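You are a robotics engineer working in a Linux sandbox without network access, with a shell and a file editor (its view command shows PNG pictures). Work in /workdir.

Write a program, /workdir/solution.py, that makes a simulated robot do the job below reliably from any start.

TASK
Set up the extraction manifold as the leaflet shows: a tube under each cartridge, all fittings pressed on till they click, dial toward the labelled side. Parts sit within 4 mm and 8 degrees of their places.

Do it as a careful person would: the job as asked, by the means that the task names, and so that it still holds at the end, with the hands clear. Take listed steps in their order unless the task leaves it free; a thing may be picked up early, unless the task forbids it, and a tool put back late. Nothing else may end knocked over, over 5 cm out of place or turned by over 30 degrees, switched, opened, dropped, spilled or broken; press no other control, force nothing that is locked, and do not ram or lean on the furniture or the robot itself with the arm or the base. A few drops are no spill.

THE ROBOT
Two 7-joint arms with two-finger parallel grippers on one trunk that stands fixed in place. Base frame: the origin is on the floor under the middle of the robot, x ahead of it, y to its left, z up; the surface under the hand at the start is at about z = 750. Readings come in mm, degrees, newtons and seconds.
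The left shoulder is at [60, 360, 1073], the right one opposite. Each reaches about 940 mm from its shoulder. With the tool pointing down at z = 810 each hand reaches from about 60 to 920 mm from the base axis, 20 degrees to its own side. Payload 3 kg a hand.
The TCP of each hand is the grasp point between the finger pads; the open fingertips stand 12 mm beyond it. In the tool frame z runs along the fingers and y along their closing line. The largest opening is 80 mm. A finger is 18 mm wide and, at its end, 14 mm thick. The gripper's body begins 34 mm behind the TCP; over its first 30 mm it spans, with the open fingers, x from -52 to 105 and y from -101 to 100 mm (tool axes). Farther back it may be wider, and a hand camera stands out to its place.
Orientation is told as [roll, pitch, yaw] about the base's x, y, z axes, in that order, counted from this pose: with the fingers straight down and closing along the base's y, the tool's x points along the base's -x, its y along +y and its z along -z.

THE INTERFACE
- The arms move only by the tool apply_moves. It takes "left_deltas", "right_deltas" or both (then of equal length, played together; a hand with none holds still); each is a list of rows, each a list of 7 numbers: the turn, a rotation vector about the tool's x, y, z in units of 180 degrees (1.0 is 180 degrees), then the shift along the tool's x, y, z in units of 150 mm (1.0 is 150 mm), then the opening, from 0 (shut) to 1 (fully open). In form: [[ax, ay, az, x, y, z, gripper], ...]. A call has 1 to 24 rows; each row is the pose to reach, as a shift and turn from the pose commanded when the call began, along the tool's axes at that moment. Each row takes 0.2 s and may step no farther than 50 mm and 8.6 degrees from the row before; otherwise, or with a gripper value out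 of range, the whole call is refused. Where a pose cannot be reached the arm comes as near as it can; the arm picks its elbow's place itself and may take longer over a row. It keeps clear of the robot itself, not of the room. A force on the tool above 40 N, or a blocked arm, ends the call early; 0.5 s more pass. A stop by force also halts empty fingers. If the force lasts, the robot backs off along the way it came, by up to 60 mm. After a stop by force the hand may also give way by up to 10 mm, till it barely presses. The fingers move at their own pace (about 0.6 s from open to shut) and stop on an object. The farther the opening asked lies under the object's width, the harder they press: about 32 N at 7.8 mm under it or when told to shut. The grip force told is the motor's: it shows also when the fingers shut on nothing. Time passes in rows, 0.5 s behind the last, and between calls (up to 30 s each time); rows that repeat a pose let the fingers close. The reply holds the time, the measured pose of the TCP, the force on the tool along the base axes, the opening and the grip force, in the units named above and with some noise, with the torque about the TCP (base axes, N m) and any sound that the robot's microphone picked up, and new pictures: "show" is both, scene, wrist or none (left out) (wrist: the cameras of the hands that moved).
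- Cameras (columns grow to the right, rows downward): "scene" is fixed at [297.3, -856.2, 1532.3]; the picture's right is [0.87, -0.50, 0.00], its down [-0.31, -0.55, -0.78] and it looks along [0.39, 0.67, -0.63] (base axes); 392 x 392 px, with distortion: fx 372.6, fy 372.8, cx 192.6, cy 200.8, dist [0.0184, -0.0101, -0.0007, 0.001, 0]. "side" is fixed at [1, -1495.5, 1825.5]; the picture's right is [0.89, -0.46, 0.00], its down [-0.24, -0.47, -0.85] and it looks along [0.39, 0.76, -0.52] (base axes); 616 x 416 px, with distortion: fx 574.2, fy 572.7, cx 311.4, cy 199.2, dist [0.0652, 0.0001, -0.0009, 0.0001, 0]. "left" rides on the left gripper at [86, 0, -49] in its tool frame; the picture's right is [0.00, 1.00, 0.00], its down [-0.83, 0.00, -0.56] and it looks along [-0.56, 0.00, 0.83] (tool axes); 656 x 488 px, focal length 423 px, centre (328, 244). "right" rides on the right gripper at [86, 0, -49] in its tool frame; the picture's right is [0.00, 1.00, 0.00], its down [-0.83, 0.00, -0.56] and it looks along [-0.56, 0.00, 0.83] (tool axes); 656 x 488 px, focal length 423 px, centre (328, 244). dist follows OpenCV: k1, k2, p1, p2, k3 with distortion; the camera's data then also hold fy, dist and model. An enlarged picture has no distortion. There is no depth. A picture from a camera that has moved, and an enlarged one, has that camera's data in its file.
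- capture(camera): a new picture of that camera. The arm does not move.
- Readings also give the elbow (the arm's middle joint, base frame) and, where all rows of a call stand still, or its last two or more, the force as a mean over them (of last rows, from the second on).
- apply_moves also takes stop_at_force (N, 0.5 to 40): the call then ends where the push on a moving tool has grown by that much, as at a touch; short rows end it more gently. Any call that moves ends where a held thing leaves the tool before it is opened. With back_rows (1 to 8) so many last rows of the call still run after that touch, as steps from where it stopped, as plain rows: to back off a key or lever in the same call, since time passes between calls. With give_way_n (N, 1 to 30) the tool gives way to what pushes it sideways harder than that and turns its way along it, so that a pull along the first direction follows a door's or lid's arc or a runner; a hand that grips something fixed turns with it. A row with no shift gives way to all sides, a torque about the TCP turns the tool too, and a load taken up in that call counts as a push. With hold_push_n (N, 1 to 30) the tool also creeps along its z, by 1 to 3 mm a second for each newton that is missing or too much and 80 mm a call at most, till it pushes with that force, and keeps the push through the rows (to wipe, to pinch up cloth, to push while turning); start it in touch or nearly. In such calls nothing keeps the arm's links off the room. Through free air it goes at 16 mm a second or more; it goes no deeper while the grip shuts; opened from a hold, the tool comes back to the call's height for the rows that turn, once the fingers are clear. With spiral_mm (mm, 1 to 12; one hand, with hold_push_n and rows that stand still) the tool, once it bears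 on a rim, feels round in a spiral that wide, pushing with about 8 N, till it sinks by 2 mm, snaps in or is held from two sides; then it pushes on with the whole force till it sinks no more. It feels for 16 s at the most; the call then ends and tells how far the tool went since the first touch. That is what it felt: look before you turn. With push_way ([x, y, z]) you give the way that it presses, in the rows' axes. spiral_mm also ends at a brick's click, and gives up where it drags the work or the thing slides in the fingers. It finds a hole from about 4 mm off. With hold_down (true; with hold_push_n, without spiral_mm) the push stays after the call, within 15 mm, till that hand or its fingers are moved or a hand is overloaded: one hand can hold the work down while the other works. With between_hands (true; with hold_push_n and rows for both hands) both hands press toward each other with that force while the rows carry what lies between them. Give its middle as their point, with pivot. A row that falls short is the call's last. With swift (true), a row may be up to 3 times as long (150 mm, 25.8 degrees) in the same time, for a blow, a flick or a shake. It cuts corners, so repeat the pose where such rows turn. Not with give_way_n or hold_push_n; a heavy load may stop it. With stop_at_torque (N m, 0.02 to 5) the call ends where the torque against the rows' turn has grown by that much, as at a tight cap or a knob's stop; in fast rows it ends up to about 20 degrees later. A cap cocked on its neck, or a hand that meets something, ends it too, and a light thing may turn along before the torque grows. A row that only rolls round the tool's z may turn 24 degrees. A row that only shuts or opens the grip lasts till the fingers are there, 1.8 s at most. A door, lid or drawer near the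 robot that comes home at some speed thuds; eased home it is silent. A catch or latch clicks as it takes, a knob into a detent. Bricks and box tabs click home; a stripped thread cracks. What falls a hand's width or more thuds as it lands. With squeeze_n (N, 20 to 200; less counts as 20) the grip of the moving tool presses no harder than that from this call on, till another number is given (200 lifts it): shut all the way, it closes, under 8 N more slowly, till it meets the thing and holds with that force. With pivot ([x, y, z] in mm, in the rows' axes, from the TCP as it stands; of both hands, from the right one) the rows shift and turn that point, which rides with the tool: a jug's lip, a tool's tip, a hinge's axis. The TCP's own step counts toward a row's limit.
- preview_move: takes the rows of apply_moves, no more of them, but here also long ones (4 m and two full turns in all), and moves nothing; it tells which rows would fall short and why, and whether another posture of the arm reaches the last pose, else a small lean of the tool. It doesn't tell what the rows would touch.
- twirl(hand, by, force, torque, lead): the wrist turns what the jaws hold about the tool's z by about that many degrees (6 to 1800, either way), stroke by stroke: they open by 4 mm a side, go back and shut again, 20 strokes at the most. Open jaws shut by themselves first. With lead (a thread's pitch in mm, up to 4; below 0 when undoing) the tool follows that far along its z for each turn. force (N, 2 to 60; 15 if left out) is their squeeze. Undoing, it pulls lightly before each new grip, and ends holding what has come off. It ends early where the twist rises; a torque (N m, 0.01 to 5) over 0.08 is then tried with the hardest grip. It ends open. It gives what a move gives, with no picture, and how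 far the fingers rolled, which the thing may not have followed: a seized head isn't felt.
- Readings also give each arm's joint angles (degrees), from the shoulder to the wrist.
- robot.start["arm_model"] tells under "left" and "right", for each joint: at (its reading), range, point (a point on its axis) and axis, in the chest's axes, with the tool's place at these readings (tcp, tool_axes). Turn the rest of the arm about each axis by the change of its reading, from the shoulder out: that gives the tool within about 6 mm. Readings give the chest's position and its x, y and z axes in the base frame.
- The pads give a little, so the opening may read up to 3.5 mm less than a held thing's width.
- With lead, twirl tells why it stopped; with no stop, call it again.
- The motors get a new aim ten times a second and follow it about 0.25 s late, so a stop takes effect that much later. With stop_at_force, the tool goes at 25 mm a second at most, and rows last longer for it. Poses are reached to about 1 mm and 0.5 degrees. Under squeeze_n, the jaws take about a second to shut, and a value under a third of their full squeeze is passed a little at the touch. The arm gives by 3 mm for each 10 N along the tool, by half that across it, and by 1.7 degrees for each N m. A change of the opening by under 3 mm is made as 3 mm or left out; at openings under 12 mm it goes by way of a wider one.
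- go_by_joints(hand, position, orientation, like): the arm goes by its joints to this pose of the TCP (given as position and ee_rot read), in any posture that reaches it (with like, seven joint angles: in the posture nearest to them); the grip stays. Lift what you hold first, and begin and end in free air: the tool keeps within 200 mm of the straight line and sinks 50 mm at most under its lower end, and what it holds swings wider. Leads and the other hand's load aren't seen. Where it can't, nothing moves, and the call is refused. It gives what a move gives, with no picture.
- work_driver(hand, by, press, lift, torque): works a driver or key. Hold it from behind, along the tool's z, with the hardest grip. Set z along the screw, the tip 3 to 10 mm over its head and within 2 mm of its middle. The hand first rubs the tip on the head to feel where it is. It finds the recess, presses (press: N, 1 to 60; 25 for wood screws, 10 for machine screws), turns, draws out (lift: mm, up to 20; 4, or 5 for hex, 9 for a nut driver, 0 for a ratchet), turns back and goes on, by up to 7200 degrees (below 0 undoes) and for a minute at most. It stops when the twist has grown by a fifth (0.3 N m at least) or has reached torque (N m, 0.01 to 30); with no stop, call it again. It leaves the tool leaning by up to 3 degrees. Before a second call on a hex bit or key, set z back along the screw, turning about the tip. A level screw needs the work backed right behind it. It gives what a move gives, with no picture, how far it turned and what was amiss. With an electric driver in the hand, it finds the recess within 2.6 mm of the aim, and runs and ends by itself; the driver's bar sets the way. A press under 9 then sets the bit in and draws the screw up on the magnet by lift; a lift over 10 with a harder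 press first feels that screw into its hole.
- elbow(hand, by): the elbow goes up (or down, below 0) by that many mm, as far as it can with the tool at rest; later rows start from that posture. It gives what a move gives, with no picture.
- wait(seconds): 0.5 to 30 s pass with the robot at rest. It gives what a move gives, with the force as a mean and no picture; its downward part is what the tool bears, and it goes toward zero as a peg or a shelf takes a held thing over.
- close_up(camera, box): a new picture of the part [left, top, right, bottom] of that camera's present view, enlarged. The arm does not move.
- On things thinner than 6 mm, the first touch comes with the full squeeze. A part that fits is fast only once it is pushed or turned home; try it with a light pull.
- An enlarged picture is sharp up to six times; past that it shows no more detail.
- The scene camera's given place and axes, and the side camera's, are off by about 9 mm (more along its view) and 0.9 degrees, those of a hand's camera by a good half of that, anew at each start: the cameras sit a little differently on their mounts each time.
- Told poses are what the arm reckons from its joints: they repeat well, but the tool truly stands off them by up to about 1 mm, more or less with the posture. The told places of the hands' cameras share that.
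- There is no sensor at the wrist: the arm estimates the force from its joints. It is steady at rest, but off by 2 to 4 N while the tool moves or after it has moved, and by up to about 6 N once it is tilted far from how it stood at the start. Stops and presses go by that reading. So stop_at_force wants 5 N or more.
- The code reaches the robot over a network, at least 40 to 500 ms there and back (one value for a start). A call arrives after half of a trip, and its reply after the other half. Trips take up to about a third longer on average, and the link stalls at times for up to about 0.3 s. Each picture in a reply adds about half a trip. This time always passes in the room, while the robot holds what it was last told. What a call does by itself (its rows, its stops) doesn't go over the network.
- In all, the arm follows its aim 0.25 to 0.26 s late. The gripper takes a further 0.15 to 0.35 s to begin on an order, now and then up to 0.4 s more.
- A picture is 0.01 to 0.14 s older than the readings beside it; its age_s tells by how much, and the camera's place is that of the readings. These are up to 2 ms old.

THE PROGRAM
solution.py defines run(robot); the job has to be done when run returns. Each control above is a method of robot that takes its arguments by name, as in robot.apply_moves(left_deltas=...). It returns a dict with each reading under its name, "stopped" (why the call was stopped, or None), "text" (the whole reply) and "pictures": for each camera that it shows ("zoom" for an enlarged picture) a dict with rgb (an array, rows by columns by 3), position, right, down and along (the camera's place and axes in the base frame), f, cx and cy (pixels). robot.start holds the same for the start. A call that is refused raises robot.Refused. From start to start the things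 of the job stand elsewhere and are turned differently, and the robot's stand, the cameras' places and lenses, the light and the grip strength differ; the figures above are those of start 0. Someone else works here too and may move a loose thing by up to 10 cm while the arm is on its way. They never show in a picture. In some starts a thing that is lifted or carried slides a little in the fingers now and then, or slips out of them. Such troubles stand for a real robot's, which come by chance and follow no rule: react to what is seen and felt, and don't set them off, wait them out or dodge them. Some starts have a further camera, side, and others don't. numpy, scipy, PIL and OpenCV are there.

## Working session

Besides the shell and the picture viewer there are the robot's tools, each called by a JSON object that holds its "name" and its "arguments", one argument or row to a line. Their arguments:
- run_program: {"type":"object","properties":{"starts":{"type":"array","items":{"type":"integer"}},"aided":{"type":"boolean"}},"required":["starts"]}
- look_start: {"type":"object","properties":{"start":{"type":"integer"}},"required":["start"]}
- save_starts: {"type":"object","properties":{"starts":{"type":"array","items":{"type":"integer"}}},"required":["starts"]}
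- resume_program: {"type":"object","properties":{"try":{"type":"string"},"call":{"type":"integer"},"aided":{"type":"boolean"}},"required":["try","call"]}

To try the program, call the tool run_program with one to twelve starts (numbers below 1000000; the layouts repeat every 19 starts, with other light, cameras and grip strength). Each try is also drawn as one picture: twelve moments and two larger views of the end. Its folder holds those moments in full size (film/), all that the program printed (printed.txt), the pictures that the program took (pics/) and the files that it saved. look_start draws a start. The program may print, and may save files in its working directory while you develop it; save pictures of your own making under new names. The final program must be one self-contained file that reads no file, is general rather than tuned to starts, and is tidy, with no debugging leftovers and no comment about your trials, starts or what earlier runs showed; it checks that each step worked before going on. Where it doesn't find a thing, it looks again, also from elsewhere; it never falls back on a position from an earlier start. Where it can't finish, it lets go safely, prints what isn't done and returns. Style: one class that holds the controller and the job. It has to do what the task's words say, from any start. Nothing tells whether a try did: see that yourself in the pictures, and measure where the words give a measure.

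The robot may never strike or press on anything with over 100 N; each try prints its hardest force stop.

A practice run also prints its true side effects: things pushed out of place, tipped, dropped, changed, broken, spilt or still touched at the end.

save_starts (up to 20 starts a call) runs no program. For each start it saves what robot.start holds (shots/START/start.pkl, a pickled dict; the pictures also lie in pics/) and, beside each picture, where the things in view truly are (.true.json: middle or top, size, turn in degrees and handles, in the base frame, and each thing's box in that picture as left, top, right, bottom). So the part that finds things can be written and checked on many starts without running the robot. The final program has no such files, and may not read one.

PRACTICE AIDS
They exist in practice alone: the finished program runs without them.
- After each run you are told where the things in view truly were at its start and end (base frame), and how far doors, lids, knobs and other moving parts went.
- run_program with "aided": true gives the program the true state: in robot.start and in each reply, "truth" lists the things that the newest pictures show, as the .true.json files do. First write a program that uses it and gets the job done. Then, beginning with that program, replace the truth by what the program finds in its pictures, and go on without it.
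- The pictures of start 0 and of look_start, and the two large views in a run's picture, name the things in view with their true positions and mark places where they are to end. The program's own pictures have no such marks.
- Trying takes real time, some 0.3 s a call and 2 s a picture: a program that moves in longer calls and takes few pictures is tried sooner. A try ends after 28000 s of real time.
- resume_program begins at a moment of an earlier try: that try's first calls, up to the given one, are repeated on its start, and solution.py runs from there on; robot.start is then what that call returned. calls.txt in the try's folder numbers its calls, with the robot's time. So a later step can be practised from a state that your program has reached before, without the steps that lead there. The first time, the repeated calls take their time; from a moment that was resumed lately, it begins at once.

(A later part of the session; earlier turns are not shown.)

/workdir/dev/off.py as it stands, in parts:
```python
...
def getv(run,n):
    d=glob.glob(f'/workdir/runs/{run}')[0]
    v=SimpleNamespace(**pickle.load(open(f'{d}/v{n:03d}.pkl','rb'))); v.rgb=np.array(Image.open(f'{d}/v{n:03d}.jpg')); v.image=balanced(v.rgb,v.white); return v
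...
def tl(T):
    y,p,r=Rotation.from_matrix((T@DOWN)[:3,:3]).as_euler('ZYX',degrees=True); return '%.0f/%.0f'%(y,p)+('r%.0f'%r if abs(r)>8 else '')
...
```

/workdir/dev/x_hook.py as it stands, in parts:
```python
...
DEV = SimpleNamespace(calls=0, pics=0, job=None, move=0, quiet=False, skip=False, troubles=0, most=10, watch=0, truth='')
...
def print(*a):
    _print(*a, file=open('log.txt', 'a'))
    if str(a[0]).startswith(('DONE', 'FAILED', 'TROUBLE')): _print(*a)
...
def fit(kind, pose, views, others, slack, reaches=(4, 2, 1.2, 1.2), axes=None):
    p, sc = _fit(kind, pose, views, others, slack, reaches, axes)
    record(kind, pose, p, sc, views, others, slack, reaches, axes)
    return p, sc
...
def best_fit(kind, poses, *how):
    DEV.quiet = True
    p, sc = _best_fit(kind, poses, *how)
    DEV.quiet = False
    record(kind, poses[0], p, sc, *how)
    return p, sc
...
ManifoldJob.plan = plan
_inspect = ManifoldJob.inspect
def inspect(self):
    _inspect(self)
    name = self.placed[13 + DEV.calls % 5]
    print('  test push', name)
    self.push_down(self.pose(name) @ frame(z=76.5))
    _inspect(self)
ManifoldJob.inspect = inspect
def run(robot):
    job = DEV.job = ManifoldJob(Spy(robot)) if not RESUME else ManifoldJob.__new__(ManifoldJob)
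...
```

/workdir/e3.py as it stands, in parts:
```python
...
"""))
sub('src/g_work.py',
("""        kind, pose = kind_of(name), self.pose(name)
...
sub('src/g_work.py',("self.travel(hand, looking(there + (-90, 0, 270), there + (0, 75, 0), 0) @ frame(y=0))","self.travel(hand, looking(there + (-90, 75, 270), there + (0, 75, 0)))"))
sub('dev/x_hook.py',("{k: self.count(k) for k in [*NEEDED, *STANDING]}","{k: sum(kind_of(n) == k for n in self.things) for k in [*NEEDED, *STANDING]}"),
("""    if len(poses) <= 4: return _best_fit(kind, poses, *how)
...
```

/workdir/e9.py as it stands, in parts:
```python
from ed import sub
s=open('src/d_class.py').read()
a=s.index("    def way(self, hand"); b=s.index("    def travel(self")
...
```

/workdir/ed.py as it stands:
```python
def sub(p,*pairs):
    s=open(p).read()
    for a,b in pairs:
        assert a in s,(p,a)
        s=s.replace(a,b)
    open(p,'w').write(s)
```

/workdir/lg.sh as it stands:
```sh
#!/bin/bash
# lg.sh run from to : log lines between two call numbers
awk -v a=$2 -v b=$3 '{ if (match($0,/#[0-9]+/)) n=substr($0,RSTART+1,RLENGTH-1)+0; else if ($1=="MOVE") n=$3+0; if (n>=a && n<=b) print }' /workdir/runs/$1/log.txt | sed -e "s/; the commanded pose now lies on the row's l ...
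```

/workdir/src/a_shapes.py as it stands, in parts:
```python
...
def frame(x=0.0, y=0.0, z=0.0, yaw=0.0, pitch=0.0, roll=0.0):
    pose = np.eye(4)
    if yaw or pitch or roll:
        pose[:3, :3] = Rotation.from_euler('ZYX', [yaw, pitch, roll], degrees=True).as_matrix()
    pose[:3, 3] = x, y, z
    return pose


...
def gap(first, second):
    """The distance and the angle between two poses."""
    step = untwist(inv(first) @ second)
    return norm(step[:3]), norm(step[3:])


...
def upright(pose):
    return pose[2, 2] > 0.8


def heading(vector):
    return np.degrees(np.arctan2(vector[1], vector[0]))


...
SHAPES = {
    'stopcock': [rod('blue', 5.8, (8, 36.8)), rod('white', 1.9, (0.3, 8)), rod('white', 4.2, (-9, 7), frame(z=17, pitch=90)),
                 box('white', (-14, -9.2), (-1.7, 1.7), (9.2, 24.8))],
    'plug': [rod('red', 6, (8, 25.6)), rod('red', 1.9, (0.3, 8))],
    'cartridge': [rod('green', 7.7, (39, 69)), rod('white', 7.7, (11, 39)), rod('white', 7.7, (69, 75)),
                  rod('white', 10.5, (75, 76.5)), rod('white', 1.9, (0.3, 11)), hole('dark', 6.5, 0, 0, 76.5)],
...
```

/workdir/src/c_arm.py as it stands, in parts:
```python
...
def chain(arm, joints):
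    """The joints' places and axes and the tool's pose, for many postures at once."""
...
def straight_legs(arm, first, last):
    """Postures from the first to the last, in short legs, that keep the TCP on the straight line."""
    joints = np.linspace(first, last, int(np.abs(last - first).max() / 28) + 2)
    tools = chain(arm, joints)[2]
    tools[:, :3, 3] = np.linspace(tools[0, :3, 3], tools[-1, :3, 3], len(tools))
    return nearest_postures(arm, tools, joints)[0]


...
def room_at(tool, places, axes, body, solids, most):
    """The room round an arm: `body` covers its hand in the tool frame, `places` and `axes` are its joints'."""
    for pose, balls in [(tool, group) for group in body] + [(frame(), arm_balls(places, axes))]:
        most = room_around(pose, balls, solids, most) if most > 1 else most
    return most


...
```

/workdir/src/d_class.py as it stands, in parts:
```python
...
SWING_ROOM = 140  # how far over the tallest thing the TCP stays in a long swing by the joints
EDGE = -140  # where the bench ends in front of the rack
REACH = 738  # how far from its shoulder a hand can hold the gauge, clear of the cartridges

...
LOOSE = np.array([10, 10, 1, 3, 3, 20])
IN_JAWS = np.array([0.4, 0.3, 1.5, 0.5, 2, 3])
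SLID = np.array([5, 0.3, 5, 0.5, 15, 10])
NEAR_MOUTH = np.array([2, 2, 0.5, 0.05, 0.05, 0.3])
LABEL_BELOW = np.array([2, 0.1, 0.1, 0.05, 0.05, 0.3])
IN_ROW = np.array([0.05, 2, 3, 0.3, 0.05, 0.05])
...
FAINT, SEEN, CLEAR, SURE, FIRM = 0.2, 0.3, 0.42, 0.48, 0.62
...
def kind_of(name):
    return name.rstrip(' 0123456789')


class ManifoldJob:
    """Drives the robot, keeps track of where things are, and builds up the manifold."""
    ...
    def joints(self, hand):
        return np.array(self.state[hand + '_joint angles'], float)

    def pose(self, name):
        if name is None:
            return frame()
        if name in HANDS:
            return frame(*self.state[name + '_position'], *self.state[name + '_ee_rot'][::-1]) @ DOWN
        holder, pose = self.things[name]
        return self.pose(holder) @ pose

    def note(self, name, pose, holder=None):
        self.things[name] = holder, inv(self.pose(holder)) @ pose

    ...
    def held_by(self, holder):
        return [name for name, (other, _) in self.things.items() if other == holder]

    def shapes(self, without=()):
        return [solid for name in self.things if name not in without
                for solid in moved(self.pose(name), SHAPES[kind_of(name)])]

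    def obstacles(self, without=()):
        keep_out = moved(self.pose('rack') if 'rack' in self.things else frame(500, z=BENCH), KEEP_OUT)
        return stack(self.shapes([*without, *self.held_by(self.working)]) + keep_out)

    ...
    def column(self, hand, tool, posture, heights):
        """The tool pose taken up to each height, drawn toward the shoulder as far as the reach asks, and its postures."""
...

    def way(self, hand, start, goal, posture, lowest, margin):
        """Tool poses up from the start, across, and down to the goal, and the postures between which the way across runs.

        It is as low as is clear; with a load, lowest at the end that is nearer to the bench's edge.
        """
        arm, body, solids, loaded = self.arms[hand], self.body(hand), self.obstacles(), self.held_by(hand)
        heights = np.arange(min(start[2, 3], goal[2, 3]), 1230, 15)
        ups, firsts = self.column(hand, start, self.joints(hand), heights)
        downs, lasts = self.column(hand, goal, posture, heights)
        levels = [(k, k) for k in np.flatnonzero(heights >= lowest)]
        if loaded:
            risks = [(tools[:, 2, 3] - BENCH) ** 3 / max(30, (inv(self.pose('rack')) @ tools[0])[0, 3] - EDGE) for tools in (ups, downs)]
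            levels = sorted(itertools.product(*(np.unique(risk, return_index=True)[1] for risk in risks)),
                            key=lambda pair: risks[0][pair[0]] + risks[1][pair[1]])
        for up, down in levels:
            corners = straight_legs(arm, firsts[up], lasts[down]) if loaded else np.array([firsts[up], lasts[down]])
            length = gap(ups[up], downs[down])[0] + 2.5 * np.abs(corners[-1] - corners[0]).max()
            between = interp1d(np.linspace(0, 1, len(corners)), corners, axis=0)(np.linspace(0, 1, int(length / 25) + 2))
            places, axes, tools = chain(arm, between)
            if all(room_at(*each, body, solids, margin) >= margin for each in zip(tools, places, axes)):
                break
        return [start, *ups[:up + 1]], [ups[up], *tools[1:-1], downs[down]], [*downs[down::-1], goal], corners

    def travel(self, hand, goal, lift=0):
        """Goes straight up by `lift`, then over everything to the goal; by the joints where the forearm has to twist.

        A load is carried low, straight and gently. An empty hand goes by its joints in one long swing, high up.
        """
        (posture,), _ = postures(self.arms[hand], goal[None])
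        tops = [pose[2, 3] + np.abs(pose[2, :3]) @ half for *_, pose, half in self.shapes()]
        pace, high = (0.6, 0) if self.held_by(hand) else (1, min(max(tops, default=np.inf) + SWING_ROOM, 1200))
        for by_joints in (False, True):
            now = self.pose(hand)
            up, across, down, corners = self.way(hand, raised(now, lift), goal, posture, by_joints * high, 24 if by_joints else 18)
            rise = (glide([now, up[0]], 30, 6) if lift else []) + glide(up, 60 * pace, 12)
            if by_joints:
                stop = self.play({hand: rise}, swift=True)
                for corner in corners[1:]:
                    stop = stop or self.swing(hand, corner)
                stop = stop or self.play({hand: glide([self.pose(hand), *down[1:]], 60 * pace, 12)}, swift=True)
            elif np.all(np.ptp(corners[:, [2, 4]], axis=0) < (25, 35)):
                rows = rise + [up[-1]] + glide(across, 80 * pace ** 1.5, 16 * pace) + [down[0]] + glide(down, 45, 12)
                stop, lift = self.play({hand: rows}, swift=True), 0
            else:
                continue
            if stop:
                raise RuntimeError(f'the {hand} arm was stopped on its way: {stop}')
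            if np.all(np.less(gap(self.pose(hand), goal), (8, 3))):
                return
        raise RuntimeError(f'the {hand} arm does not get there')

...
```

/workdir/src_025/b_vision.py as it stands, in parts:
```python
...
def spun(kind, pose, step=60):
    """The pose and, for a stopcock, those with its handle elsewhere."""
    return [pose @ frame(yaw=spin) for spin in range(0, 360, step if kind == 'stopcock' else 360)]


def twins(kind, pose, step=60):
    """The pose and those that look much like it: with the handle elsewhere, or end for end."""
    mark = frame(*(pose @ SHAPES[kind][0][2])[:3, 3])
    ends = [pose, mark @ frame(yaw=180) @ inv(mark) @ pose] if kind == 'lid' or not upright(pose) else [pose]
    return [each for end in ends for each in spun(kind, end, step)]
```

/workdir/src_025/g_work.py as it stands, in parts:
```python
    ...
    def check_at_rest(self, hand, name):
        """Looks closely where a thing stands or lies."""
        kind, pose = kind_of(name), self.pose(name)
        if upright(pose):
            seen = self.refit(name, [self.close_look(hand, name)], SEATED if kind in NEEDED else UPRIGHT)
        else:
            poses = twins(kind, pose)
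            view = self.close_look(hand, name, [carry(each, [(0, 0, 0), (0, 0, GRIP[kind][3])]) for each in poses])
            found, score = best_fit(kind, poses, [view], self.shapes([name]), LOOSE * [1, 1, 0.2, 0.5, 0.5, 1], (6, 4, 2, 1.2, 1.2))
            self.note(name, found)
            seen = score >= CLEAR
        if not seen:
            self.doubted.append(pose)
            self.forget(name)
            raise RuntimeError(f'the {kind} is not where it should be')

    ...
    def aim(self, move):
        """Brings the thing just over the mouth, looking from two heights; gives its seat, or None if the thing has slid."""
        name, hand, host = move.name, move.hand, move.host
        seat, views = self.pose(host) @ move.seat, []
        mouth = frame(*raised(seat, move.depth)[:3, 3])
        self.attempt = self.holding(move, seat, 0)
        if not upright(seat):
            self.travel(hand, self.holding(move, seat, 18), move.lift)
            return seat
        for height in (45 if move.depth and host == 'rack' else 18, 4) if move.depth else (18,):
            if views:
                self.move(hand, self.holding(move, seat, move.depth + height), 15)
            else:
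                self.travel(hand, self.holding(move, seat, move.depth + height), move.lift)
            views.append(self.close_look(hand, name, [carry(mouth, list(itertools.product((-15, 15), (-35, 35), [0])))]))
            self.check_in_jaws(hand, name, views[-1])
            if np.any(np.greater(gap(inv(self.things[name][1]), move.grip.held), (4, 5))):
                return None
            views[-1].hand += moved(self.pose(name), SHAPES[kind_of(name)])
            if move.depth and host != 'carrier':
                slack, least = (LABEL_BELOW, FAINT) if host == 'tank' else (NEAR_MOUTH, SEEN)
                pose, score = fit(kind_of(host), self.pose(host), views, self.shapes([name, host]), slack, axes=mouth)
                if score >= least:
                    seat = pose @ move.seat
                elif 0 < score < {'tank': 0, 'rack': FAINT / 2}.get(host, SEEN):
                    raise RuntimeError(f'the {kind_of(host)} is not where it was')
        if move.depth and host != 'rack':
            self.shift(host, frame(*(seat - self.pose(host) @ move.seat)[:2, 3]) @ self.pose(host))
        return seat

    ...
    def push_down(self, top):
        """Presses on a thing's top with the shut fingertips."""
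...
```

```bash
cd /workdir && export OMP_NUM_THREADS=1 && cat > e10.py <<'E'
from ed import sub
s=open('src/d_class.py').read()
a=s.index("    def way(self, hand"); b=s.index("    def travel(self")
s=s[:a]+'''    def way(self, hand, start, goal, posture, lowest, margin):
        """Tool poses up from the start, across, and down to the goal, as low as is clear; the postures at the corners across."""
        arm, body, solids = self.arms[hand], self.body(hand), self.obstacles()
        heights = np.arange(min(start[2, 3], goal[2, 3]), 1230, 15)
        ups, firsts = self.column(hand, start, self.joints(hand), heights)
        downs, lasts = self.column(hand, goal, posture, heights)
        for k in np.flatnonzero(heights >= lowest):
            corners = straight_legs(arm, firsts[k], lasts[k]) if self.held_by(hand) else np.array([firsts[k], lasts[k]])
            length = gap(ups[k], downs[k])[0] + 2.5 * np.abs(lasts[k] - firsts[k]).max()
            between = interp1d(np.linspace(0, 1, len(corners)), corners, axis=0)(np.linspace(0, 1, int(length / 25) + 2))
            places, axes, tools = chain(arm, between)
            if all(room_at(*each, body, solids, margin) >= margin for each in zip(tools, places, axes)):
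                break
        return [start, *ups[:k + 1]], [ups[k], *tools[1:-1], downs[k]], [*downs[k::-1], goal], corners

'''+s[b:]
open('src/d_class.py','w').write(s)
sub('src/d_class.py',("EDGE = -140  # where the bench ends in front of the rack\n",""))
sub('dev/x_hook.py',("""_inspect = ManifoldJob.inspect
def inspect(self):
    _inspect(self)
    name = self.placed[13 + DEV.calls % 5]
    print('  test push', name)
    self.push_down(self.pose(name) @ frame(z=76.5))
    _inspect(self)
ManifoldJob.inspect = inspect
""",""))
E
python e10.py; cat > n6.py <<'E'
# second looks at lying things that were not where they should be
exec(open('/workdir/dev/off.py').read())
for d in sorted(glob.glob('runs/02[2-5]_*')):
    if not os.path.exists(d+'/log.txt'): continue
    for m in re.finditer(r'TROUBLE step \d+ call (\d+) the (\w+) is not where it should be',open(d+'/log.txt').read()):
        n=int(m[1]); v=getv(d[5:],n); f=v.fits[-1]; kind=f['kind']; pose=f['before']
        if upright(pose): print(d[5:],n,kind,'upright %.2f'%f['score']); continue
        t0=time.time()
        turn=frame(yaw=heading(pose[:3,2]))[:3,:2]
        starts=[frame(*turn@(a,b))@p for a,b in ((0,8),(0,-8),(8,0),(-8,0)) for p in twins(kind,pose,180)]
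        p,sc=best_fit(kind,starts,[v],f['others'],f['slack'],(6,4,2))
        p,sc=best_fit(kind,spun(kind,p),[v],f['others'],f['slack'],(4,2,1.2,1.2))
        print(d[5:],n,kind,'%.2f -> %.2f'%(f['score'],sc),((p-pose)@SHAPES[kind][0][2])[:3,3],'t %.1f'%(time.time()-t0))
E
python n6.py; cat > n7.py <<'E'
# every fit of a host near its mouth with a low score: what does a wider fit give?
exec(open('/workdir/dev/off.py').read())
for d in sorted(glob.glob('runs/02[2-5]_*')):
    if not os.path.exists(d+'/log.txt'): continue
    for m in re.finditer(r'fit v(\d+) (rack|lid|stopcock) (0\.[012]\d)',open(d+'/log.txt').read()):
        n=int(m[1]); v=getv(d[5:],n); f=v.fits[-1]
        if f['kind']!=m[2] or f['slack'][2]!=0.5 or f['score']>=0.3: continue
        p,sc=fit(f['kind'],f['before'],[v],f['others'],np.array([4,4,2,0.05,0.05,0.3]),(8,6,4,2,1.2,1.2),f['axes'])
        print(d[5:],n,tl(v.tool),f['kind'],'%.2f -> %.2f'%(f['score'],sc),(f['pose']-f['before'])[:3,3],(p-f['before'])[:3,3])
E
python n7.py
```

```text
022_start110 18 stopcock 0.01 -> 0.02 [-5.65 -5.41 -0.  ] t 0.2
022_start111 43 stopcock 0.19 -> 0.83 [10.32 -4.75 -0.01] t 0.2
022_start112 295 stopcock 0.03 -> 0.04 [-2.67 -2.38  0.  ] t 0.2
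022_start113 47 cartridge 0.08 -> 0.80 [-3.69 13.14 -0.03] t 0.1
022_start113 313 stopcock 0.01 -> 0.03 [-2.3   6.59 -0.  ] t 0.2
022_start113 376 stopcock 0.24 -> 0.81 [-10.92   3.29   0.  ] t 0.2
022_start117 316 stopcock 0.02 -> 0.04 [-5.2   6.43 -0.  ] t 0.2
022_start121 550 cartridge upright 0.19
022_start121 610 cartridge upright 0.30
022_start123 453 cartridge 0.04 -> 0.07 [9.9  8.55 0.  ] t 0.1
024_start124 343 stopcock 0.16 -> 0.82 [-10.45   3.04   0.02] t 0.2
024_start125 356 stopcock 0.23 -> 0.87 [10.12  0.8   0.02] t 0.2
024_start132 46 cartridge 0.04 -> 0.05 [-7.87 -3.29  0.  ] t 0.1
024_start134 382 stopcock 0.03 -> 0.02 [7.58 8.75 0.  ] t 0.2
025_start136 657 gauge 0.07 -> 0.39 [-9.76 20.12 -0.01] t 0.1
025_start138 332 stopcock 0.16 -> 0.85 [8.82 6.02 0.01] t 0.2
025_start142 500 cartridge 0.35 -> 0.75 [-5.49  3.69 -0.06] t 0.1
025_start143 476 stopcock 0.25 -> 0.86 [-10.56   2.65   0.01] t 0.2
025_start146 148 stopcock 0.01 -> 0.01 [-5.69 -4.22 -0.  ] t 0.2
022_start111 450 45/-39 rack 0.27 -> 0.50 [1.14 1.07 0.21] [0.49 0.44 1.17]
022_start117 247 59/-40 rack 0.27 -> 0.41 [0.18 0.33 0.08] [1.75 2.88 0.09]
022_start118 510 -90/0 stopcock 0.00 -> 0.00 [0. 0. 0.] [0. 0. 0.]
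022_start118 570 15/-37 rack 0.01 -> 0.01 [-0.   -0.01  0.  ] [-0.01 -0.01  0.03]
022_start118 572 15/-36 rack 0.01 -> 0.01 [-0.02 -0.02  0.  ] [-0.05 -0.04 -0.07]
022_start118 589 30/-36 rack 0.02 -> 0.02 [ 0.01 -0.    0.  ] [ 0.03 -0.06  0.  ]
022_start118 591 30/-37 rack 0.02 -> 0.00 [-0.   -0.01 -0.  ] [-0.02 -0.04 -0.05]
022_start121 241 44/-44 rack 0.27 -> 0.33 [0.28 0.36 0.09] [-0.03  0.11  0.49]
024_start128 682 -75/-36 rack 0.16 -> 0.42 [0.82 0.15 0.03] [3.94 2.09 0.3 ]
024_start132 571 30/-36 rack 0.29 -> 0.38 [-0.67 -0.5  -0.11] [-0.48  0.08 -0.85]
024_start135 471 30/-37 rack 0.29 -> 0.28 [0.43 0.81 0.04] [ 1.23  0.94 -0.23]
025_start136 30 45/-39 rack 0.14 -> 0.40 [1.71 1.62 0.26] [1.8  1.58 1.12]
025_start136 32 44/-39 rack 0.29 -> 0.39 [2.23 2.24 0.45] [-0.19 -0.56  2.39]
025_start136 264 4/-40 rack 0.03 -> 0.47 [0.26 0.04 0.06] [1.96 1.4  1.56]
025_start136 267 49/-40 rack 0.01 -> 0.41 [-0.02 -0.01  0.  ] [2.14 0.67 1.64]
025_start136 302 27/-39 rack 0.01 -> 0.49 [0.02 0.01 0.  ] [2.26 1.73 1.67]
025_start136 305 48/-39 rack 0.01 -> 0.53 [0.01 0.   0.  ] [1.88 1.25 2.09]
025_start142 374 45/0 rack 0.12 -> 0.24 [ 0.89 -1.08  0.02] [ 2.78 -3.79 -0.2 ]
025_start142 376 45/1 rack 0.23 -> 0.32 [ 1.97 -2.35  0.03] [ 3.28 -2.64 -0.24]
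025_start144 547 -10/14r-31 lid 0.24 -> 0.23 [-1.46 -1.29  0.  ] [-1.54 -1.3   0.02]
```

```bash
cd /workdir && export OMP_NUM_THREADS=1 && cat > e11.py <<'E'
from ed import sub
sub('src/g_work.py',
("""            found, score = best_fit(kind, poses, [view], self.shapes([name]), LOOSE * [1, 1, 0.2, 0.5, 0.5, 1], (6, 4, 2, 1.2, 1.2))
            self.note(name, found)
            seen = score >= CLEAR
""","""            for shifts in ([(0, 0)], [(8, 0), (-8, 0), (0, 8), (0, -8)]):  # it may have rolled
                found, score = best_fit(kind, [frame(*shift) @ each for shift in shifts for each in poses], [view],
                                        self.shapes([name]), FLAT, (6, 4, 2, 1.2, 1.2))
                seen = score >= CLEAR
                if seen:
                    self.note(name, found)
                    break
"""),
("""                pose, score = fit(kind_of(host), self.pose(host), views, self.shapes([name, host]), slack, axes=mouth)
                if score >= least:
""","""                others = self.shapes([name, host])
                pose, score = fit(kind_of(host), self.pose(host), views, others, slack, axes=mouth)
                if score < least and host == 'rack':
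                    pose, score = fit(host, self.pose(host), views, others, ROUND_MOUTH, (8, 6, 4, 2, 1.2, 1.2), mouth)
                if score >= least:
"""))
sub('src/d_class.py',
("IN_JAWS =","FLAT = np.array([10, 10, 0.2, 1.5, 1.5, 20])\nIN_JAWS ="),
("LABEL_BELOW =","OFF_MOUTH = np.array([4, 4, 2, 0.05, 0.05, 0.3])\nLABEL_BELOW ="))
sub('src/g_work.py',("ROUND_MOUTH","OFF_MOUTH"))
E
python e11.py && ./mk.sh && python -m pyflakes solution.py 2>/dev/null | head
```

```text
(no output)
```

{"name": "run_program", "arguments": {
  "starts": [156,159,160,150,152,166]
}}

```text
start 156: the program ran to its end; ended at 917 s after 565 calls; force stops 0; side effects: none; picture: runs/026_start156/film.png
truly, at the start (base frame, mm): glass manifold tank middle [566.0, -205.0, 811.0], turned -90.0 degrees; white tube carrier middle [467.0, -526.0, 805.0], turned -93.0 degrees; white manifold lid middle [582.0, -532.0, 775.0], turned -93.0 degrees; amber test tube middle [596.0, 194.0, 804.0], turned -90.0 degrees; amber test tube middle [596.0, 152.0, 804.0], turned -90.0 degrees; amber test tube middle [596.0, 110.0, 804.0], turned -90.0 degrees; amber test tube middle [596.0, 68.0, 804.0], turned -90.0 degrees; amber test tube middle [596.0, 26.0, 804.0], turned -90.0 degrees; blue stopcock middle [385.0, 25.0, 755.0], turned 14.0 degrees; green sorbent cartridge middle [369.0, 78.0, 759.0], turned 30.0 degrees; blue stopcock middle [379.0, 143.0, 755.0], turned -44.0 degrees; green sorbent cartridge middle [443.0, 235.0, 759.0], turned -153.0 degrees; blue stopcock middle [418.0, -73.0, 755.0], turned 18.0 degrees; green sorbent cartridge middle [530.0, 110.0, 792.0], turned -90.0 degrees; blue stopcock middle [481.0, -91.0, 755.0], turned 164.0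 degrees; green sorbent cartridge middle [530.0, 68.0, 792.0], turned -90.0 degrees
truly, at the end (base frame, mm): glass manifold tank middle [566.0, -205.0, 811.0], turned -90.0 degrees; white tube carrier middle [565.0, -215.0, 809.0], turned -90.0 degrees; white manifold lid middle [567.0, -215.0, 885.0], turned -90.0 degrees; amber test tube middle [566.0, -269.0, 812.0], turned -91.0 degrees; amber test tube middle [565.0, -241.0, 812.0], turned -90.0 degrees; amber test tube middle [565.0, -191.0, 812.0], turned -90.0 degrees; amber test tube middle [566.0, -163.0, 812.0], turned -90.0 degrees; amber test tube middle [565.0, -135.0, 812.0], turned -76.0 degrees; blue stopcock middle [563.0, -268.0, 902.0], turned -90.0 degrees; green sorbent cartridge middle [567.0, -190.0, 950.0], turned 43.0 degrees; blue stopcock middle [563.0, -190.0, 902.0], turned -94.0 degrees; green sorbent cartridge middle [567.0, -268.0, 950.0], turned 22.0 degrees; blue stopcock middle [563.0, -240.0, 902.0], turned -93.0 degrees; green sorbent cartridge middle [567.0, -240.0, 950.0], turned -169.0 degrees; blue stopcock middle [563.0, -134.0, 902.0], turned -91.0 degrees; green sorbent cartridge middle [567.0, -162.0, 950.0], turned -94.0 degrees
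DONE t917

start 159: the program ran to its end; ended at 1096 s after 581 calls; force stops 0; side effects: none; picture: runs/026_start159/film.png
truly, at the start (base frame, mm): glass manifold tank middle [720.0, -273.0, 811.0], turned -90.0 degrees; white tube carrier middle [635.0, -558.0, 805.0], turned -88.0 degrees; white manifold lid middle [750.0, -554.0, 775.0], turned -88.0 degrees; amber test tube middle [746.0, 144.0, 804.0], turned -90.0 degrees; amber test tube middle [746.0, 102.0, 804.0], turned -90.0 degrees; amber test tube middle [746.0, 60.0, 804.0], turned -90.0 degrees; amber test tube middle [746.0, 18.0, 804.0], turned -90.0 degrees; amber test tube middle [746.0, -24.0, 804.0], turned -90.0 degrees; blue stopcock middle [673.0, 233.0, 755.0], turned 140.0 degrees; green sorbent cartridge middle [553.0, -26.0, 763.0], turned -172.0 degrees; blue stopcock middle [529.0, 159.0, 755.0], turned -148.0 degrees; green sorbent cartridge middle [550.0, 225.0, 759.0], turned -41.0 degrees; blue stopcock middle [596.0, -266.0, 755.0], turned 101.0 degrees; green sorbent cartridge middle [680.0, 60.0, 792.0], turned -90.0 degrees; blue stopcock middle [613.0, -208.0, 755.0], turned 36.0 degrees; green sorbent cartridge middle [680.0, 18.0, 792.0], turned -90.0 degrees
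truly, at the end (base frame, mm): glass manifold tank middle [721.0, -273.0, 811.0], turned -90.0 degrees; white tube carrier middle [722.0, -284.0, 809.0], turned -89.0 degrees; white manifold lid middle [722.0, -285.0, 885.0], turned -90.0 degrees; amber test tube middle [723.0, -337.0, 812.0], turned -59.0 degrees; amber test tube middle [722.0, -310.0, 812.0], turned -59.0 degrees; amber test tube middle [721.0, -259.0, 812.0], turned 134.0 degrees; amber test tube middle [722.0, -231.0, 812.0], turned -76.0 degrees; amber test tube middle [721.0, -203.0, 812.0], turned -75.0 degrees; blue stopcock middle [719.0, -310.0, 903.0], turned -88.0 degrees; green sorbent cartridge middle [722.0, -260.0, 950.0], turned -89.0 degrees; blue stopcock middle [719.0, -338.0, 902.0], turned -90.0 degrees; green sorbent cartridge middle [722.0, -310.0, 950.0], turned 136.0 degrees; blue stopcock middle [718.0, -232.0, 902.0], turned -90.0 degrees; green sorbent cartridge middle [722.0, -338.0, 950.0], turned -61.0 degrees; blue stopcock middle [718.0, -204.0, 902.0], turned -90.0 degrees; green sorbent cartridge middle [722.0, -232.0, 950.0], turned -108.0 degrees
TROUBLE step 11 call 340 the hand met something on its way to the stopcock
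DONE t1096

start 160: the program ran to its end; ended at 1374 s after 740 calls; force stops 0; side effects: none; picture: runs/026_start160/film.png
truly, at the start (base frame, mm): glass manifold tank middle [770.0, -250.0, 811.0], turned -90.0 degrees; white tube carrier middle [661.0, -550.0, 805.0], turned -92.0 degrees; white manifold lid middle [776.0, -555.0, 775.0], turned -92.0 degrees; amber test tube middle [796.0, 144.0, 804.0], turned -90.0 degrees; amber test tube middle [796.0, 102.0, 804.0], turned -90.0 degrees; amber test tube middle [796.0, 60.0, 804.0], turned -90.0 degrees; amber test tube middle [796.0, 18.0, 804.0], turned -90.0 degrees; amber test tube middle [796.0, -24.0, 804.0], turned -90.0 degrees; blue stopcock middle [559.0, 95.0, 755.0], turned 129.0 degrees; green sorbent cartridge middle [629.0, -211.0, 759.0], turned 63.0 degrees; blue stopcock middle [647.0, -307.0, 755.0], turned 17.0 degrees; green sorbent cartridge middle [755.0, 208.0, 759.0], turned 151.0 degrees; blue stopcock middle [593.0, -42.0, 755.0], turned 75.0 degrees; green sorbent cartridge middle [730.0, 60.0, 792.0], turned -90.0 degrees; blue stopcock middle [685.0, 198.0, 755.0], turned -148.0 degrees; green sorbent cartridge middle [730.0, 18.0, 792.0], turned -90.0 degrees
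truly, at the end (base frame, mm): glass manifold tank middle [816.0, -292.0, 811.0], turned -90.0 degrees; white tube carrier middle [816.0, -305.0, 809.0], turned -90.0 degrees; white manifold lid middle [817.0, -303.0, 885.0], turned -90.0 degrees; amber test tube middle [816.0, -358.0, 812.0], turned -15.0 degrees; amber test tube middle [815.0, -330.0, 812.0], turned -30.0 degrees; amber test tube middle [815.0, -280.0, 812.0], turned 151.0 degrees; amber test tube middle [816.0, -252.0, 812.0], turned -45.0 degrees; amber test tube middle [814.0, -224.0, 812.0], turned -60.0 degrees; blue stopcock middle [814.0, -356.0, 902.0], turned -93.0 degrees; green sorbent cartridge middle [817.0, -356.0, 950.0], turned 173.0 degrees; blue stopcock middle [814.0, -222.0, 902.0], turned -93.0 degrees; green sorbent cartridge middle [817.0, -328.0, 950.0], turned 180.0 degrees; blue stopcock middle [814.0, -328.0, 902.0], turned -89.0 degrees; green sorbent cartridge middle [817.0, -278.0, 950.0], turned -91.0 degrees; blue stopcock middle [814.0, -250.0, 902.0], turned -89.0 degrees; green sorbent cartridge middle [817.0, -250.0, 950.0], turned -106.0 degrees
TROUBLE step 0 call 80 the carrier does not go in
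TROUBLE step 18 call 611 no gauge can be reached
TROUBLE step 18 call 629 no gauge can be reached
TROUBLE step 18 call 647 no gauge can be reached
TROUBLE step 18 call 665 no gauge can be reached
TROUBLE step 18 call 683 no gauge can be reached
TROUBLE step 18 call 701 no gauge can be reached
TROUBLE step 18 call 719 no gauge can be reached
TROUBLE step 18 call 737 no gauge can be reached
FAILED gave up step 18 t1374

start 150: the program ran to its end; ended at 937 s after 560 calls; force stops 0; side effects: none; picture: runs/026_start150/film.png
truly, at the start (base frame, mm): glass manifold tank middle [718.0, -231.0, 811.0], turned -92.0 degrees; white tube carrier middle [620.0, -553.0, 805.0], turned -89.0 degrees; white manifold lid middle [735.0, -551.0, 775.0], turned -89.0 degrees; amber test tube middle [746.0, 144.0, 804.0], turned -90.0 degrees; amber test tube middle [746.0, 102.0, 804.0], turned -90.0 degrees; amber test tube middle [746.0, 60.0, 804.0], turned -90.0 degrees; amber test tube middle [746.0, 18.0, 804.0], turned -90.0 degrees; amber test tube middle [746.0, -24.0, 804.0], turned -90.0 degrees; blue stopcock middle [694.0, 226.0, 755.0], turned 2.0 degrees; green sorbent cartridge middle [535.0, 138.0, 759.0], turned -80.0 degrees; blue stopcock middle [532.0, -78.0, 755.0], turned 128.0 degrees; green sorbent cartridge middle [592.0, -213.0, 759.0], turned 24.0 degrees; blue stopcock middle [590.0, 199.0, 755.0], turned 89.0 degrees; green sorbent cartridge middle [680.0, 60.0, 792.0], turned -90.0 degrees; blue stopcock middle [528.0, 56.0, 755.0], turned -56.0 degrees; green sorbent cartridge middle [680.0, 18.0, 792.0], turned -90.0 degrees
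truly, at the end (base frame, mm): glass manifold tank middle [718.0, -231.0, 811.0], turned -92.0 degrees; white tube carrier middle [719.0, -243.0, 809.0], turned -91.0 degrees; white manifold lid middle [719.0, -241.0, 885.0], turned -92.0 degrees; amber test tube middle [718.0, -297.0, 812.0], turned -62.0 degrees; amber test tube middle [719.0, -269.0, 812.0], turned -63.0 degrees; amber test tube middle [720.0, -219.0, 812.0], turned 135.0 degrees; amber test tube middle [721.0, -191.0, 812.0], turned -77.0 degrees; amber test tube middle [721.0, -163.0, 812.0], turned -76.0 degrees; blue stopcock middle [714.0, -294.0, 903.0], turned -90.0 degrees; green sorbent cartridge middle [718.0, -266.0, 950.0], turned 55.0 degrees; blue stopcock middle [717.0, -216.0, 902.0], turned -91.0 degrees; green sorbent cartridge middle [718.0, -293.0, 950.0], turned -165.0 degrees; blue stopcock middle [715.0, -266.0, 902.0], turned -92.0 degrees; green sorbent cartridge middle [720.0, -216.0, 950.0], turned -64.0 degrees; blue stopcock middle [718.0, -160.0, 902.0], turned -90.0 degrees; green sorbent cartridge middle [721.0, -188.0, 950.0], turned -109.0 degrees
DONE t937

start 152: the program ran to its end; ended at 1311 s after 676 calls; force stops 0; side effects: none; picture: runs/026_start152/film.png
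truly, at the start (base frame, mm): glass manifold tank middle [772.0, -186.0, 811.0], turned -94.0 degrees; white tube carrier middle [681.0, -486.0, 805.0], turned -93.0 degrees; white manifold lid middle [796.0, -493.0, 775.0], turned -93.0 degrees; amber test tube middle [796.0, 194.0, 804.0], turned -90.0 degrees; amber test tube middle [796.0, 152.0, 804.0], turned -90.0 degrees; amber test tube middle [796.0, 110.0, 804.0], turned -90.0 degrees; amber test tube middle [796.0, 68.0, 804.0], turned -90.0 degrees; amber test tube middle [796.0, 26.0, 804.0], turned -90.0 degrees; blue stopcock middle [662.0, 274.0, 755.0], turned 30.0 degrees; green sorbent cartridge middle [587.0, -226.0, 759.0], turned -54.0 degrees; blue stopcock middle [595.0, 26.0, 755.0], turned -19.0 degrees; green sorbent cartridge middle [587.0, 83.0, 759.0], turned -179.0 degrees; blue stopcock middle [622.0, 159.0, 755.0], turned 12.0 degrees; green sorbent cartridge middle [730.0, 110.0, 792.0], turned -90.0 degrees; blue stopcock middle [637.0, -125.0, 755.0], turned 107.0 degrees; green sorbent cartridge middle [730.0, 68.0, 792.0], turned -90.0 degrees
truly, at the end (base frame, mm): glass manifold tank middle [745.0, -192.0, 811.0], turned -94.0 degrees; white tube carrier middle [743.0, -204.0, 809.0], turned -94.0 degrees; white manifold lid middle [745.0, -203.0, 885.0], turned -94.0 degrees; amber test tube middle [739.0, -258.0, 812.0], turned -81.0 degrees; amber test tube middle [741.0, -229.0, 812.0], turned -80.0 degrees; amber test tube middle [746.0, -179.0, 812.0], turned 159.0 degrees; amber test tube middle [747.0, -152.0, 812.0], turned -50.0 degrees; amber test tube middle [749.0, -124.0, 812.0], turned -65.0 degrees; blue stopcock middle [738.0, -256.0, 902.0],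 turned -94.0 degrees; green sorbent cartridge middle [746.0, -178.0, 950.0], turned -138.0 degrees; blue stopcock middle [745.0, -150.0, 902.0], turned -94.0 degrees; green sorbent cartridge middle [743.0, -228.0, 950.0], turned 42.0 degrees; blue stopcock middle [740.0, -228.0, 902.0], turned -92.0 degrees; green sorbent cartridge middle [741.0, -257.0, 950.0], turned -81.0 degrees; blue stopcock middle [747.0, -122.0, 902.0], turned -92.0 degrees; green sorbent cartridge middle [748.0, -151.0, 950.0], turned -86.0 degrees
DONE t1311

start 166: the program ran to its end; ended at 1410 s after 804 calls; force stops 0; side effects: none; picture: runs/026_start166/film.png
truly, at the start (base frame, mm): glass manifold tank middle [772.0, -152.0, 811.0], turned -92.0 degrees; white tube carrier middle [687.0, -478.0, 805.0], turned -68.0 degrees; white manifold lid middle [794.0, -435.0, 775.0], turned -68.0 degrees; amber test tube middle [796.0, 244.0, 804.0], turned -90.0 degrees; amber test tube middle [796.0, 202.0, 804.0], turned -90.0 degrees; amber test tube middle [796.0, 160.0, 804.0], turned -90.0 degrees; amber test tube middle [796.0, 118.0, 804.0], turned -90.0 degrees; amber test tube middle [796.0, 76.0, 804.0], turned -90.0 degrees; blue stopcock middle [709.0, 312.0, 755.0], turned -177.0 degrees; green sorbent cartridge middle [616.0, 250.0, 759.0], turned -106.0 degrees; blue stopcock middle [641.0, 344.0, 755.0], turned 148.0 degrees; green sorbent cartridge middle [747.0, -1.0, 759.0], turned -114.0 degrees; blue stopcock middle [655.0, -28.0, 755.0], turned -1.0 degrees; green sorbent cartridge middle [730.0, 160.0, 792.0], turned -90.0 degrees; blue stopcock middle [626.0, -172.0, 755.0], turned 46.0 degrees; green sorbent cartridge middle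 [730.0, 118.0, 792.0], turned -90.0 degrees
truly, at the end (base frame, mm): glass manifold tank middle [736.0, -162.0, 811.0], turned -92.0 degrees; white tube carrier middle [738.0, -174.0, 809.0], turned -92.0 degrees; white manifold lid middle [737.0, -174.0, 885.0], turned -92.0 degrees; amber test tube middle [737.0, -228.0, 812.0], turned -34.0 degrees; amber test tube middle [737.0, -200.0, 812.0], turned -78.0 degrees; amber test tube middle [739.0, -150.0, 812.0], turned -77.0 degrees; amber test tube middle [740.0, -122.0, 812.0], turned -106.0 degrees; amber test tube middle [740.0, -93.0, 812.0], turned -106.0 degrees; blue stopcock middle [733.0, -199.0, 902.0], turned -90.0 degrees; green sorbent cartridge middle [735.0, -227.0, 950.0], turned 73.0 degrees; blue stopcock middle [732.0, -227.0, 902.0], turned -91.0 degrees; green sorbent cartridge middle [738.0, -149.0, 950.0], turned -46.0 degrees; blue stopcock middle [735.0, -121.0, 902.0], turned -93.0 degrees; green sorbent cartridge middle [736.0, -199.0, 950.0], turned -138.0 degrees; blue stopcock middle [736.0, -93.0, 902.0], turned -93.0 degrees; green sorbent cartridge middle [739.0, -121.0, 950.0], turned -94.0 degrees
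TROUBLE step 0 call 110 a thing has slipped out of the jaws
TROUBLE step 6 call 308 a thing has slipped out of the jaws
TROUBLE step 7 call 350 the stopcock is not where it should be
DONE t1410
```

```bash
cd /workdir && W=150 ./lg.sh 026_start160 40 125 | grep -v "joints \["
```

```text
 #40 t78 r n17 sw p[ 643. -307.2 821.3] F[-0.1 0. 0. ] o47.1 g0 
 fit v41 stopcock 0.86 d[-1. -0.4 0.1] r[ 0.8 -1.4 0.8]
 #42 t79 r n3 p[ 642.1 -308.5 788.1] F[ 0. -2.9 -0.4] o47.1 g0 
 #43 t81 r n5 {F10} p[ 642. -308. 762.6] F[ 0.9 -2.2 -0.6] o47.1 g0 
 #44 t83 r n1 p[ 641.9 -308. 762.6] F[ 1. -2.1 -0.8] o36.3 g33 
 #45 t86 r n15 sw p[ 585. -108.5 780.5] F[-0.6 -0.1 0.2] o36.3 g33 
 #46 t88 r n4 {F8} p[ 585.9 -108.6 763.8] F[ 0.7 -0.9 0.3] o36.3 g32 
 #47 t89 r n1 p[ 586.1 -108.7 763.7] F[ 0.4 -0.7 -0.1] o59.5 g0 
 #48 t90 r n4 p[ 586. -108.1 808.1] F[-0.6 -0.5 -1. ] o59.5 g0 
 fit v49 stopcock 0.86 d[0.7 1. 0.1] r[-1.4 -1.7 -1.2]
MOVE call 49 t90 step 0: tank right 89/-0>89/-0 to rack [ 91. -197.2 -0. ] cost 0.1 
 #50 t94 r n9 sw p[ 670.6 -190.6 901. ] F[-0.7 -2.3 -0.1] o15.5 g0 
 fit v51 tank 0.72 d[-0.7 0. -0. ] r[-0. -0. 0.4]
 #52 t97 r n13 sw p[ 723.4 -261.4 925.9] F[ 0. -1.8 -0.4] o15.5 g0 
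 #53 t98 r n3 p[ 723.1 -261.5 891.7] F[-0.3 -1.3 0.4] o15.5 g0 
 #54 t100 r n5 {F10} p[ 724.4 -260.6 867.4] F[-0.9 -1.9 1.7] o15.5 g0 
 #55 t101 r n1 p[ 724.6 -260.5 867.3] F[ 0.1 -1.6 1.8] o5.9 g33 
 #56 t103 r n8 p[ 709. -263. 867.5] F[-0.5 -3.6 0.2] o5.9 g33 
 #57 t104 r n1 p[ 709.1 -263. 867.6] F[ 0.9 -3.1 0. ] o28.8 g0 
 #58 t106 r n4 p[ 708.8 -262.7 912.2] F[-0.1 -1. -1.8] o28.8 g0 
MOVE call 58 t106 step 0: carrier right -2/0>0/0 to tank [0. 0. 8.] cost 0.1 
 #59 t110 r n13 sw p[ 655.1 -193.7 900. ] F[-1. -2.8 -1.2] o23.9 g0 
 fit v60 tank 0.69 d[-1.3 0. -0. ] r[-0. -0. -0.]
 #61 t113 r n11 sw p[ 660.1 -550.2 903.9] F[-1.1 0.5 -0.3] o23.9 g0 
 fit v62 carrier 0.74 d[-0.6 0.3 -0. ] r[ 0. -0. -0.2]
 #63 t114 r n3 p[ 659.7 -550. 868.9] F[-0.9 -0.4 -0.4] o23.9 g0 
 #64 t116 r n5 {F10} p[ 659.9 -548.7 844.3] F[ 0. -2. -0.1] o23.9 g0 
 #65 t117 r n1 p[ 659.9 -548.7 844.4] F[ 0.1 -1.9 -0.2] o13.9 g33 
 #66 t122 r n23 sw p[ 753. -264.2 979.9] F[-0.9 -1.9 -1.3] o13.9 g33 
 fit v67 carrier 0.72 d[ 0.8 -0. -0.9] r[ 0. -0.5 -0.1]
 fit v67 tank 0.02 d[0. 0. 0.] r[ 0. -0. -0.]
 #68 t123 r n2 p[ 752.7 -263. 967.4] F[ 0.2 -2. -2.1] o13.9 g33 
 fit v69 carrier 0.69 d[ 0. 0.2 -0.4] r[ 0. -0. -0.2]
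 fit v69 tank 0.02 d[0. 0. 0.] r[ 0. -0. -0.]
 #70 t124 r n3 p[ 753.4 -263.7 962.5] F[-3. -2.4 3.9] o13.9 g33 
 #71 t141 r n4 {'hold_push_n': 8, 'spiral_mm': 4} p[ 752.9 -263.7 962. ] F[-1.3 -2.6 6.9] o13.9 g34 {'the right tool went since the first touch': [-0.
 #72 t142 r n1 p[ 752.4 -263.8 962.2] F[-0.2 -1.2 3.8] o13.9 g33 
 #73 t144 r n21 {F12} p[ 752.4 -263.9 962.2] F[-0.1 -1. 0.6] o13.9 g33 stopped in row 5: FORCE 
 #74 t144 r n1 p[ 752.6 -263.5 962.1] F[-2.8 -1.1 9. ] o13.9 g33 {'T': [-0.04, 0.04, 0.08]}
 #75 t145 r n1 p[ 752.7 -263.5 962.1] F[-1.4 -1.2 4.4] o13.9 g33 {'T': [-0.08, 0.02, 0.07]}
 #76 t162 r n4 {'hold_push_n': 8, 'spiral_mm': 4} p[ 751.6 -264.2 961.7] F[ 0.3 -4.2 4.6] o13.9 g33 {'the right tool went since the first touch': [-1.
 #77 t163 r n1 p[ 751.5 -263.3 961.6] F[ 0.4 -3.2 2.6] o13.9 g33 
 #78 t164 r n21 {F12} p[ 751.5 -263.4 961.7] F[ 0.3 -2.7 0.2] o13.9 g33 stopped in row 5: FORCE 
 #79 t165 r n1 p[ 751. -263.4 961.5] F[-0.7 -3.4 7.4] o13.9 g33 {'T': [0.16, -0.12, 0.12]}
 #80 t166 r n1 p[ 752.4 -262.8 972.3] F[ 0.7 -1.5 -3.4] o13.9 g33 
TROUBLE step 0 call 80 the carrier does not go in
 #81 t166 r n1 p[ 752.5 -263. 972.7] F[ 0.5 -1.2 -3.9] o13.9 g33 
 #82 t171 r n19 sw p[ 661.3 -549.8 954.3] F[ 1.1 -0.3 -2.3] o13.9 g33 
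 #83 t177 r n21 {F6} p[ 659.8 -549.6 844.5] F[-0.6 -0.4 -0.2] o13.9 g33 
 #84 t178 r n1 p[ 660.4 -549.5 843.6] F[-1. -1.7 0. ] o36.9 g0 
 #85 t179 r n4 p[ 660.1 -549. 887.9] F[ 0.7 -1.2 -0.3] o36.9 g0 
 #86 t183 r n16 sw p[ 250. -680. 1101.1] F[ 0.6 -1.3 -0.3] o36.9 g0 
 #87 t185 l n9 sw p[ 456.9 182.6 1130.7] F[0.2 0.2 0.4] o80.0 g0 
 #90 t187 l n5 sw p[ 539.2 361. 1090.2] F[1.5 0.5 0.7] o80.0 g0 
 #93 t190 l n5 sw p[ 595.8 116.3 1069.7] F[ 1.2 0.3 -0.6] o80.0 g0 
 #96 t193 l n10 sw p[ 550. 61.8 1068.3] F[1.2 0.2 0. ] o80.0 g0 
 #99 t196 l n7 sw p[475.8 112.6 963.1] F[-0.1 0.8 0.4] o80.0 g0 
 #102 t206 l n17 sw p[ 248.8 660. 1098.2] F[ 1.2 0.8 -0.1] o80.0 g0 
 found {'tube': 5, 'cartridge': 5, 'stopcock': 5, 'plug': 1, 'gauge': 1, 'rack': 1, 'tank': 1, 'lid': 1, 'carrier': 1}
MOVE call 102 t206 step 0: carrier right -3/0>-0/-0 to tank [0. 0. 8.] cost 0.1 
 #103 t207 r n2 sw p[ 472.3 -254.1 1020.1] F[-1. -0.6 -0.7] o23.6 g0 
 #104 t210 r go_by n0 p[ 716.6 -233.1 1019.3] F[-0.9 -1.8 -0.5] o23.6 g0 
 #105 t211 r n3 sw p[ 715.9 -232.7 900.3] F[ 0.7 -3.3 0.7] o23.6 g0 
 fit v106 tank 0.72 d[-0.1 0.2 -0. ] r[-0. -0. 0.3]
 #107 t214 r n11 sw p[ 660.5 -549.8 904. ] F[ 0. -1.7 -0.3] o23.6 g0 
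 fit v108 carrier 0.77 d[-0.3 -0.3 -0. ] r[ 0. -0. 0.]
 #109 t215 r n3 p[ 661.6 -549.5 868.6] F[-0.6 -2.2 0. ] o23.6 g0 
 #110 t217 r n5 {F10} p[ 660.4 -549.5 844. ] F[ 0.8 -2.4 0. ] o23.6 g0 
 #111 t218 r n1 p[ 660.6 -549.5 844. ] F[ 0.2 -1.8 0.1] o13.9 g33 
 #112 t223 r n22 sw p[ 815. -304.3 981.7] F[-1.4 -2. -1.8] o13.9 g33 
 fit v113 carrier 0.69 d[ 0.5 -0. -1.3] r[-0. -0.4 -0. ]
 fit v113 tank 0.42 d[ 0.7 -0. 0. ] r[-0. -0. 0.]
 #114 t224 r n2 p[ 815. -303.5 967.1] F[-1. -1.5 -1.7] o13.9 g33 
 fit v115 carrier 0.77 d[ 0.5 0.2 -0.4] r[-0. -0.3 -0.2]
 fit v115 tank 0.47 d[ 0.8 -0. 0. ] r[-0. -0. 0.]
 #116 t225 r n3 p[ 815.6 -303.2 959.4] F[-1. -1.1 -1.9] o13.9 g33 
 #117 t231 r n20 {F12} p[ 815.3 -303. 852.9] F[-1. -0.5 -1.3] o13.9 g33 
 #118 t232 r n1 p[ 815.5 -302.9 849.3] F[-1.2 -1.1 -0.5] o13.9 g33 
 #119 t233 r n1 p[ 815.6 -302.9 849.5] F[-0.7 -0.7 1. ] o36.9 g0 
 #120 t234 r n4 p[ 815.5 -303. 894.7] F[ 0. -1.8 0. ] o36.9 g0 
 fit v121 carrier 0.68 d[-1.2 0. -0. ] r[-0. 0. 0.3]
MOVE call 121 t234 step 1: tube 1 right 60/-8>90/-8 to carrier [ 0. 81. 4.] cost 1.0 
 #122 t238 r n10 sw p[793.7 -32. 906.3] F[ 0.2 -2. 1.3] o26.0 g0 
 fit v123 tube 0.72 d[-1.8 0.4 0.2] r[ 0. -0.4 -0.2]
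 #124 t239 r n3 p[793.8 -27.9 874.1] F[ 1.2 -2.2 1.2] o26.0 g0 
 #125 t241 r n5 {F10} p[795.3 -24.6 848.6] F[ 0. -3.6 0.9] o26.0 g0 
```

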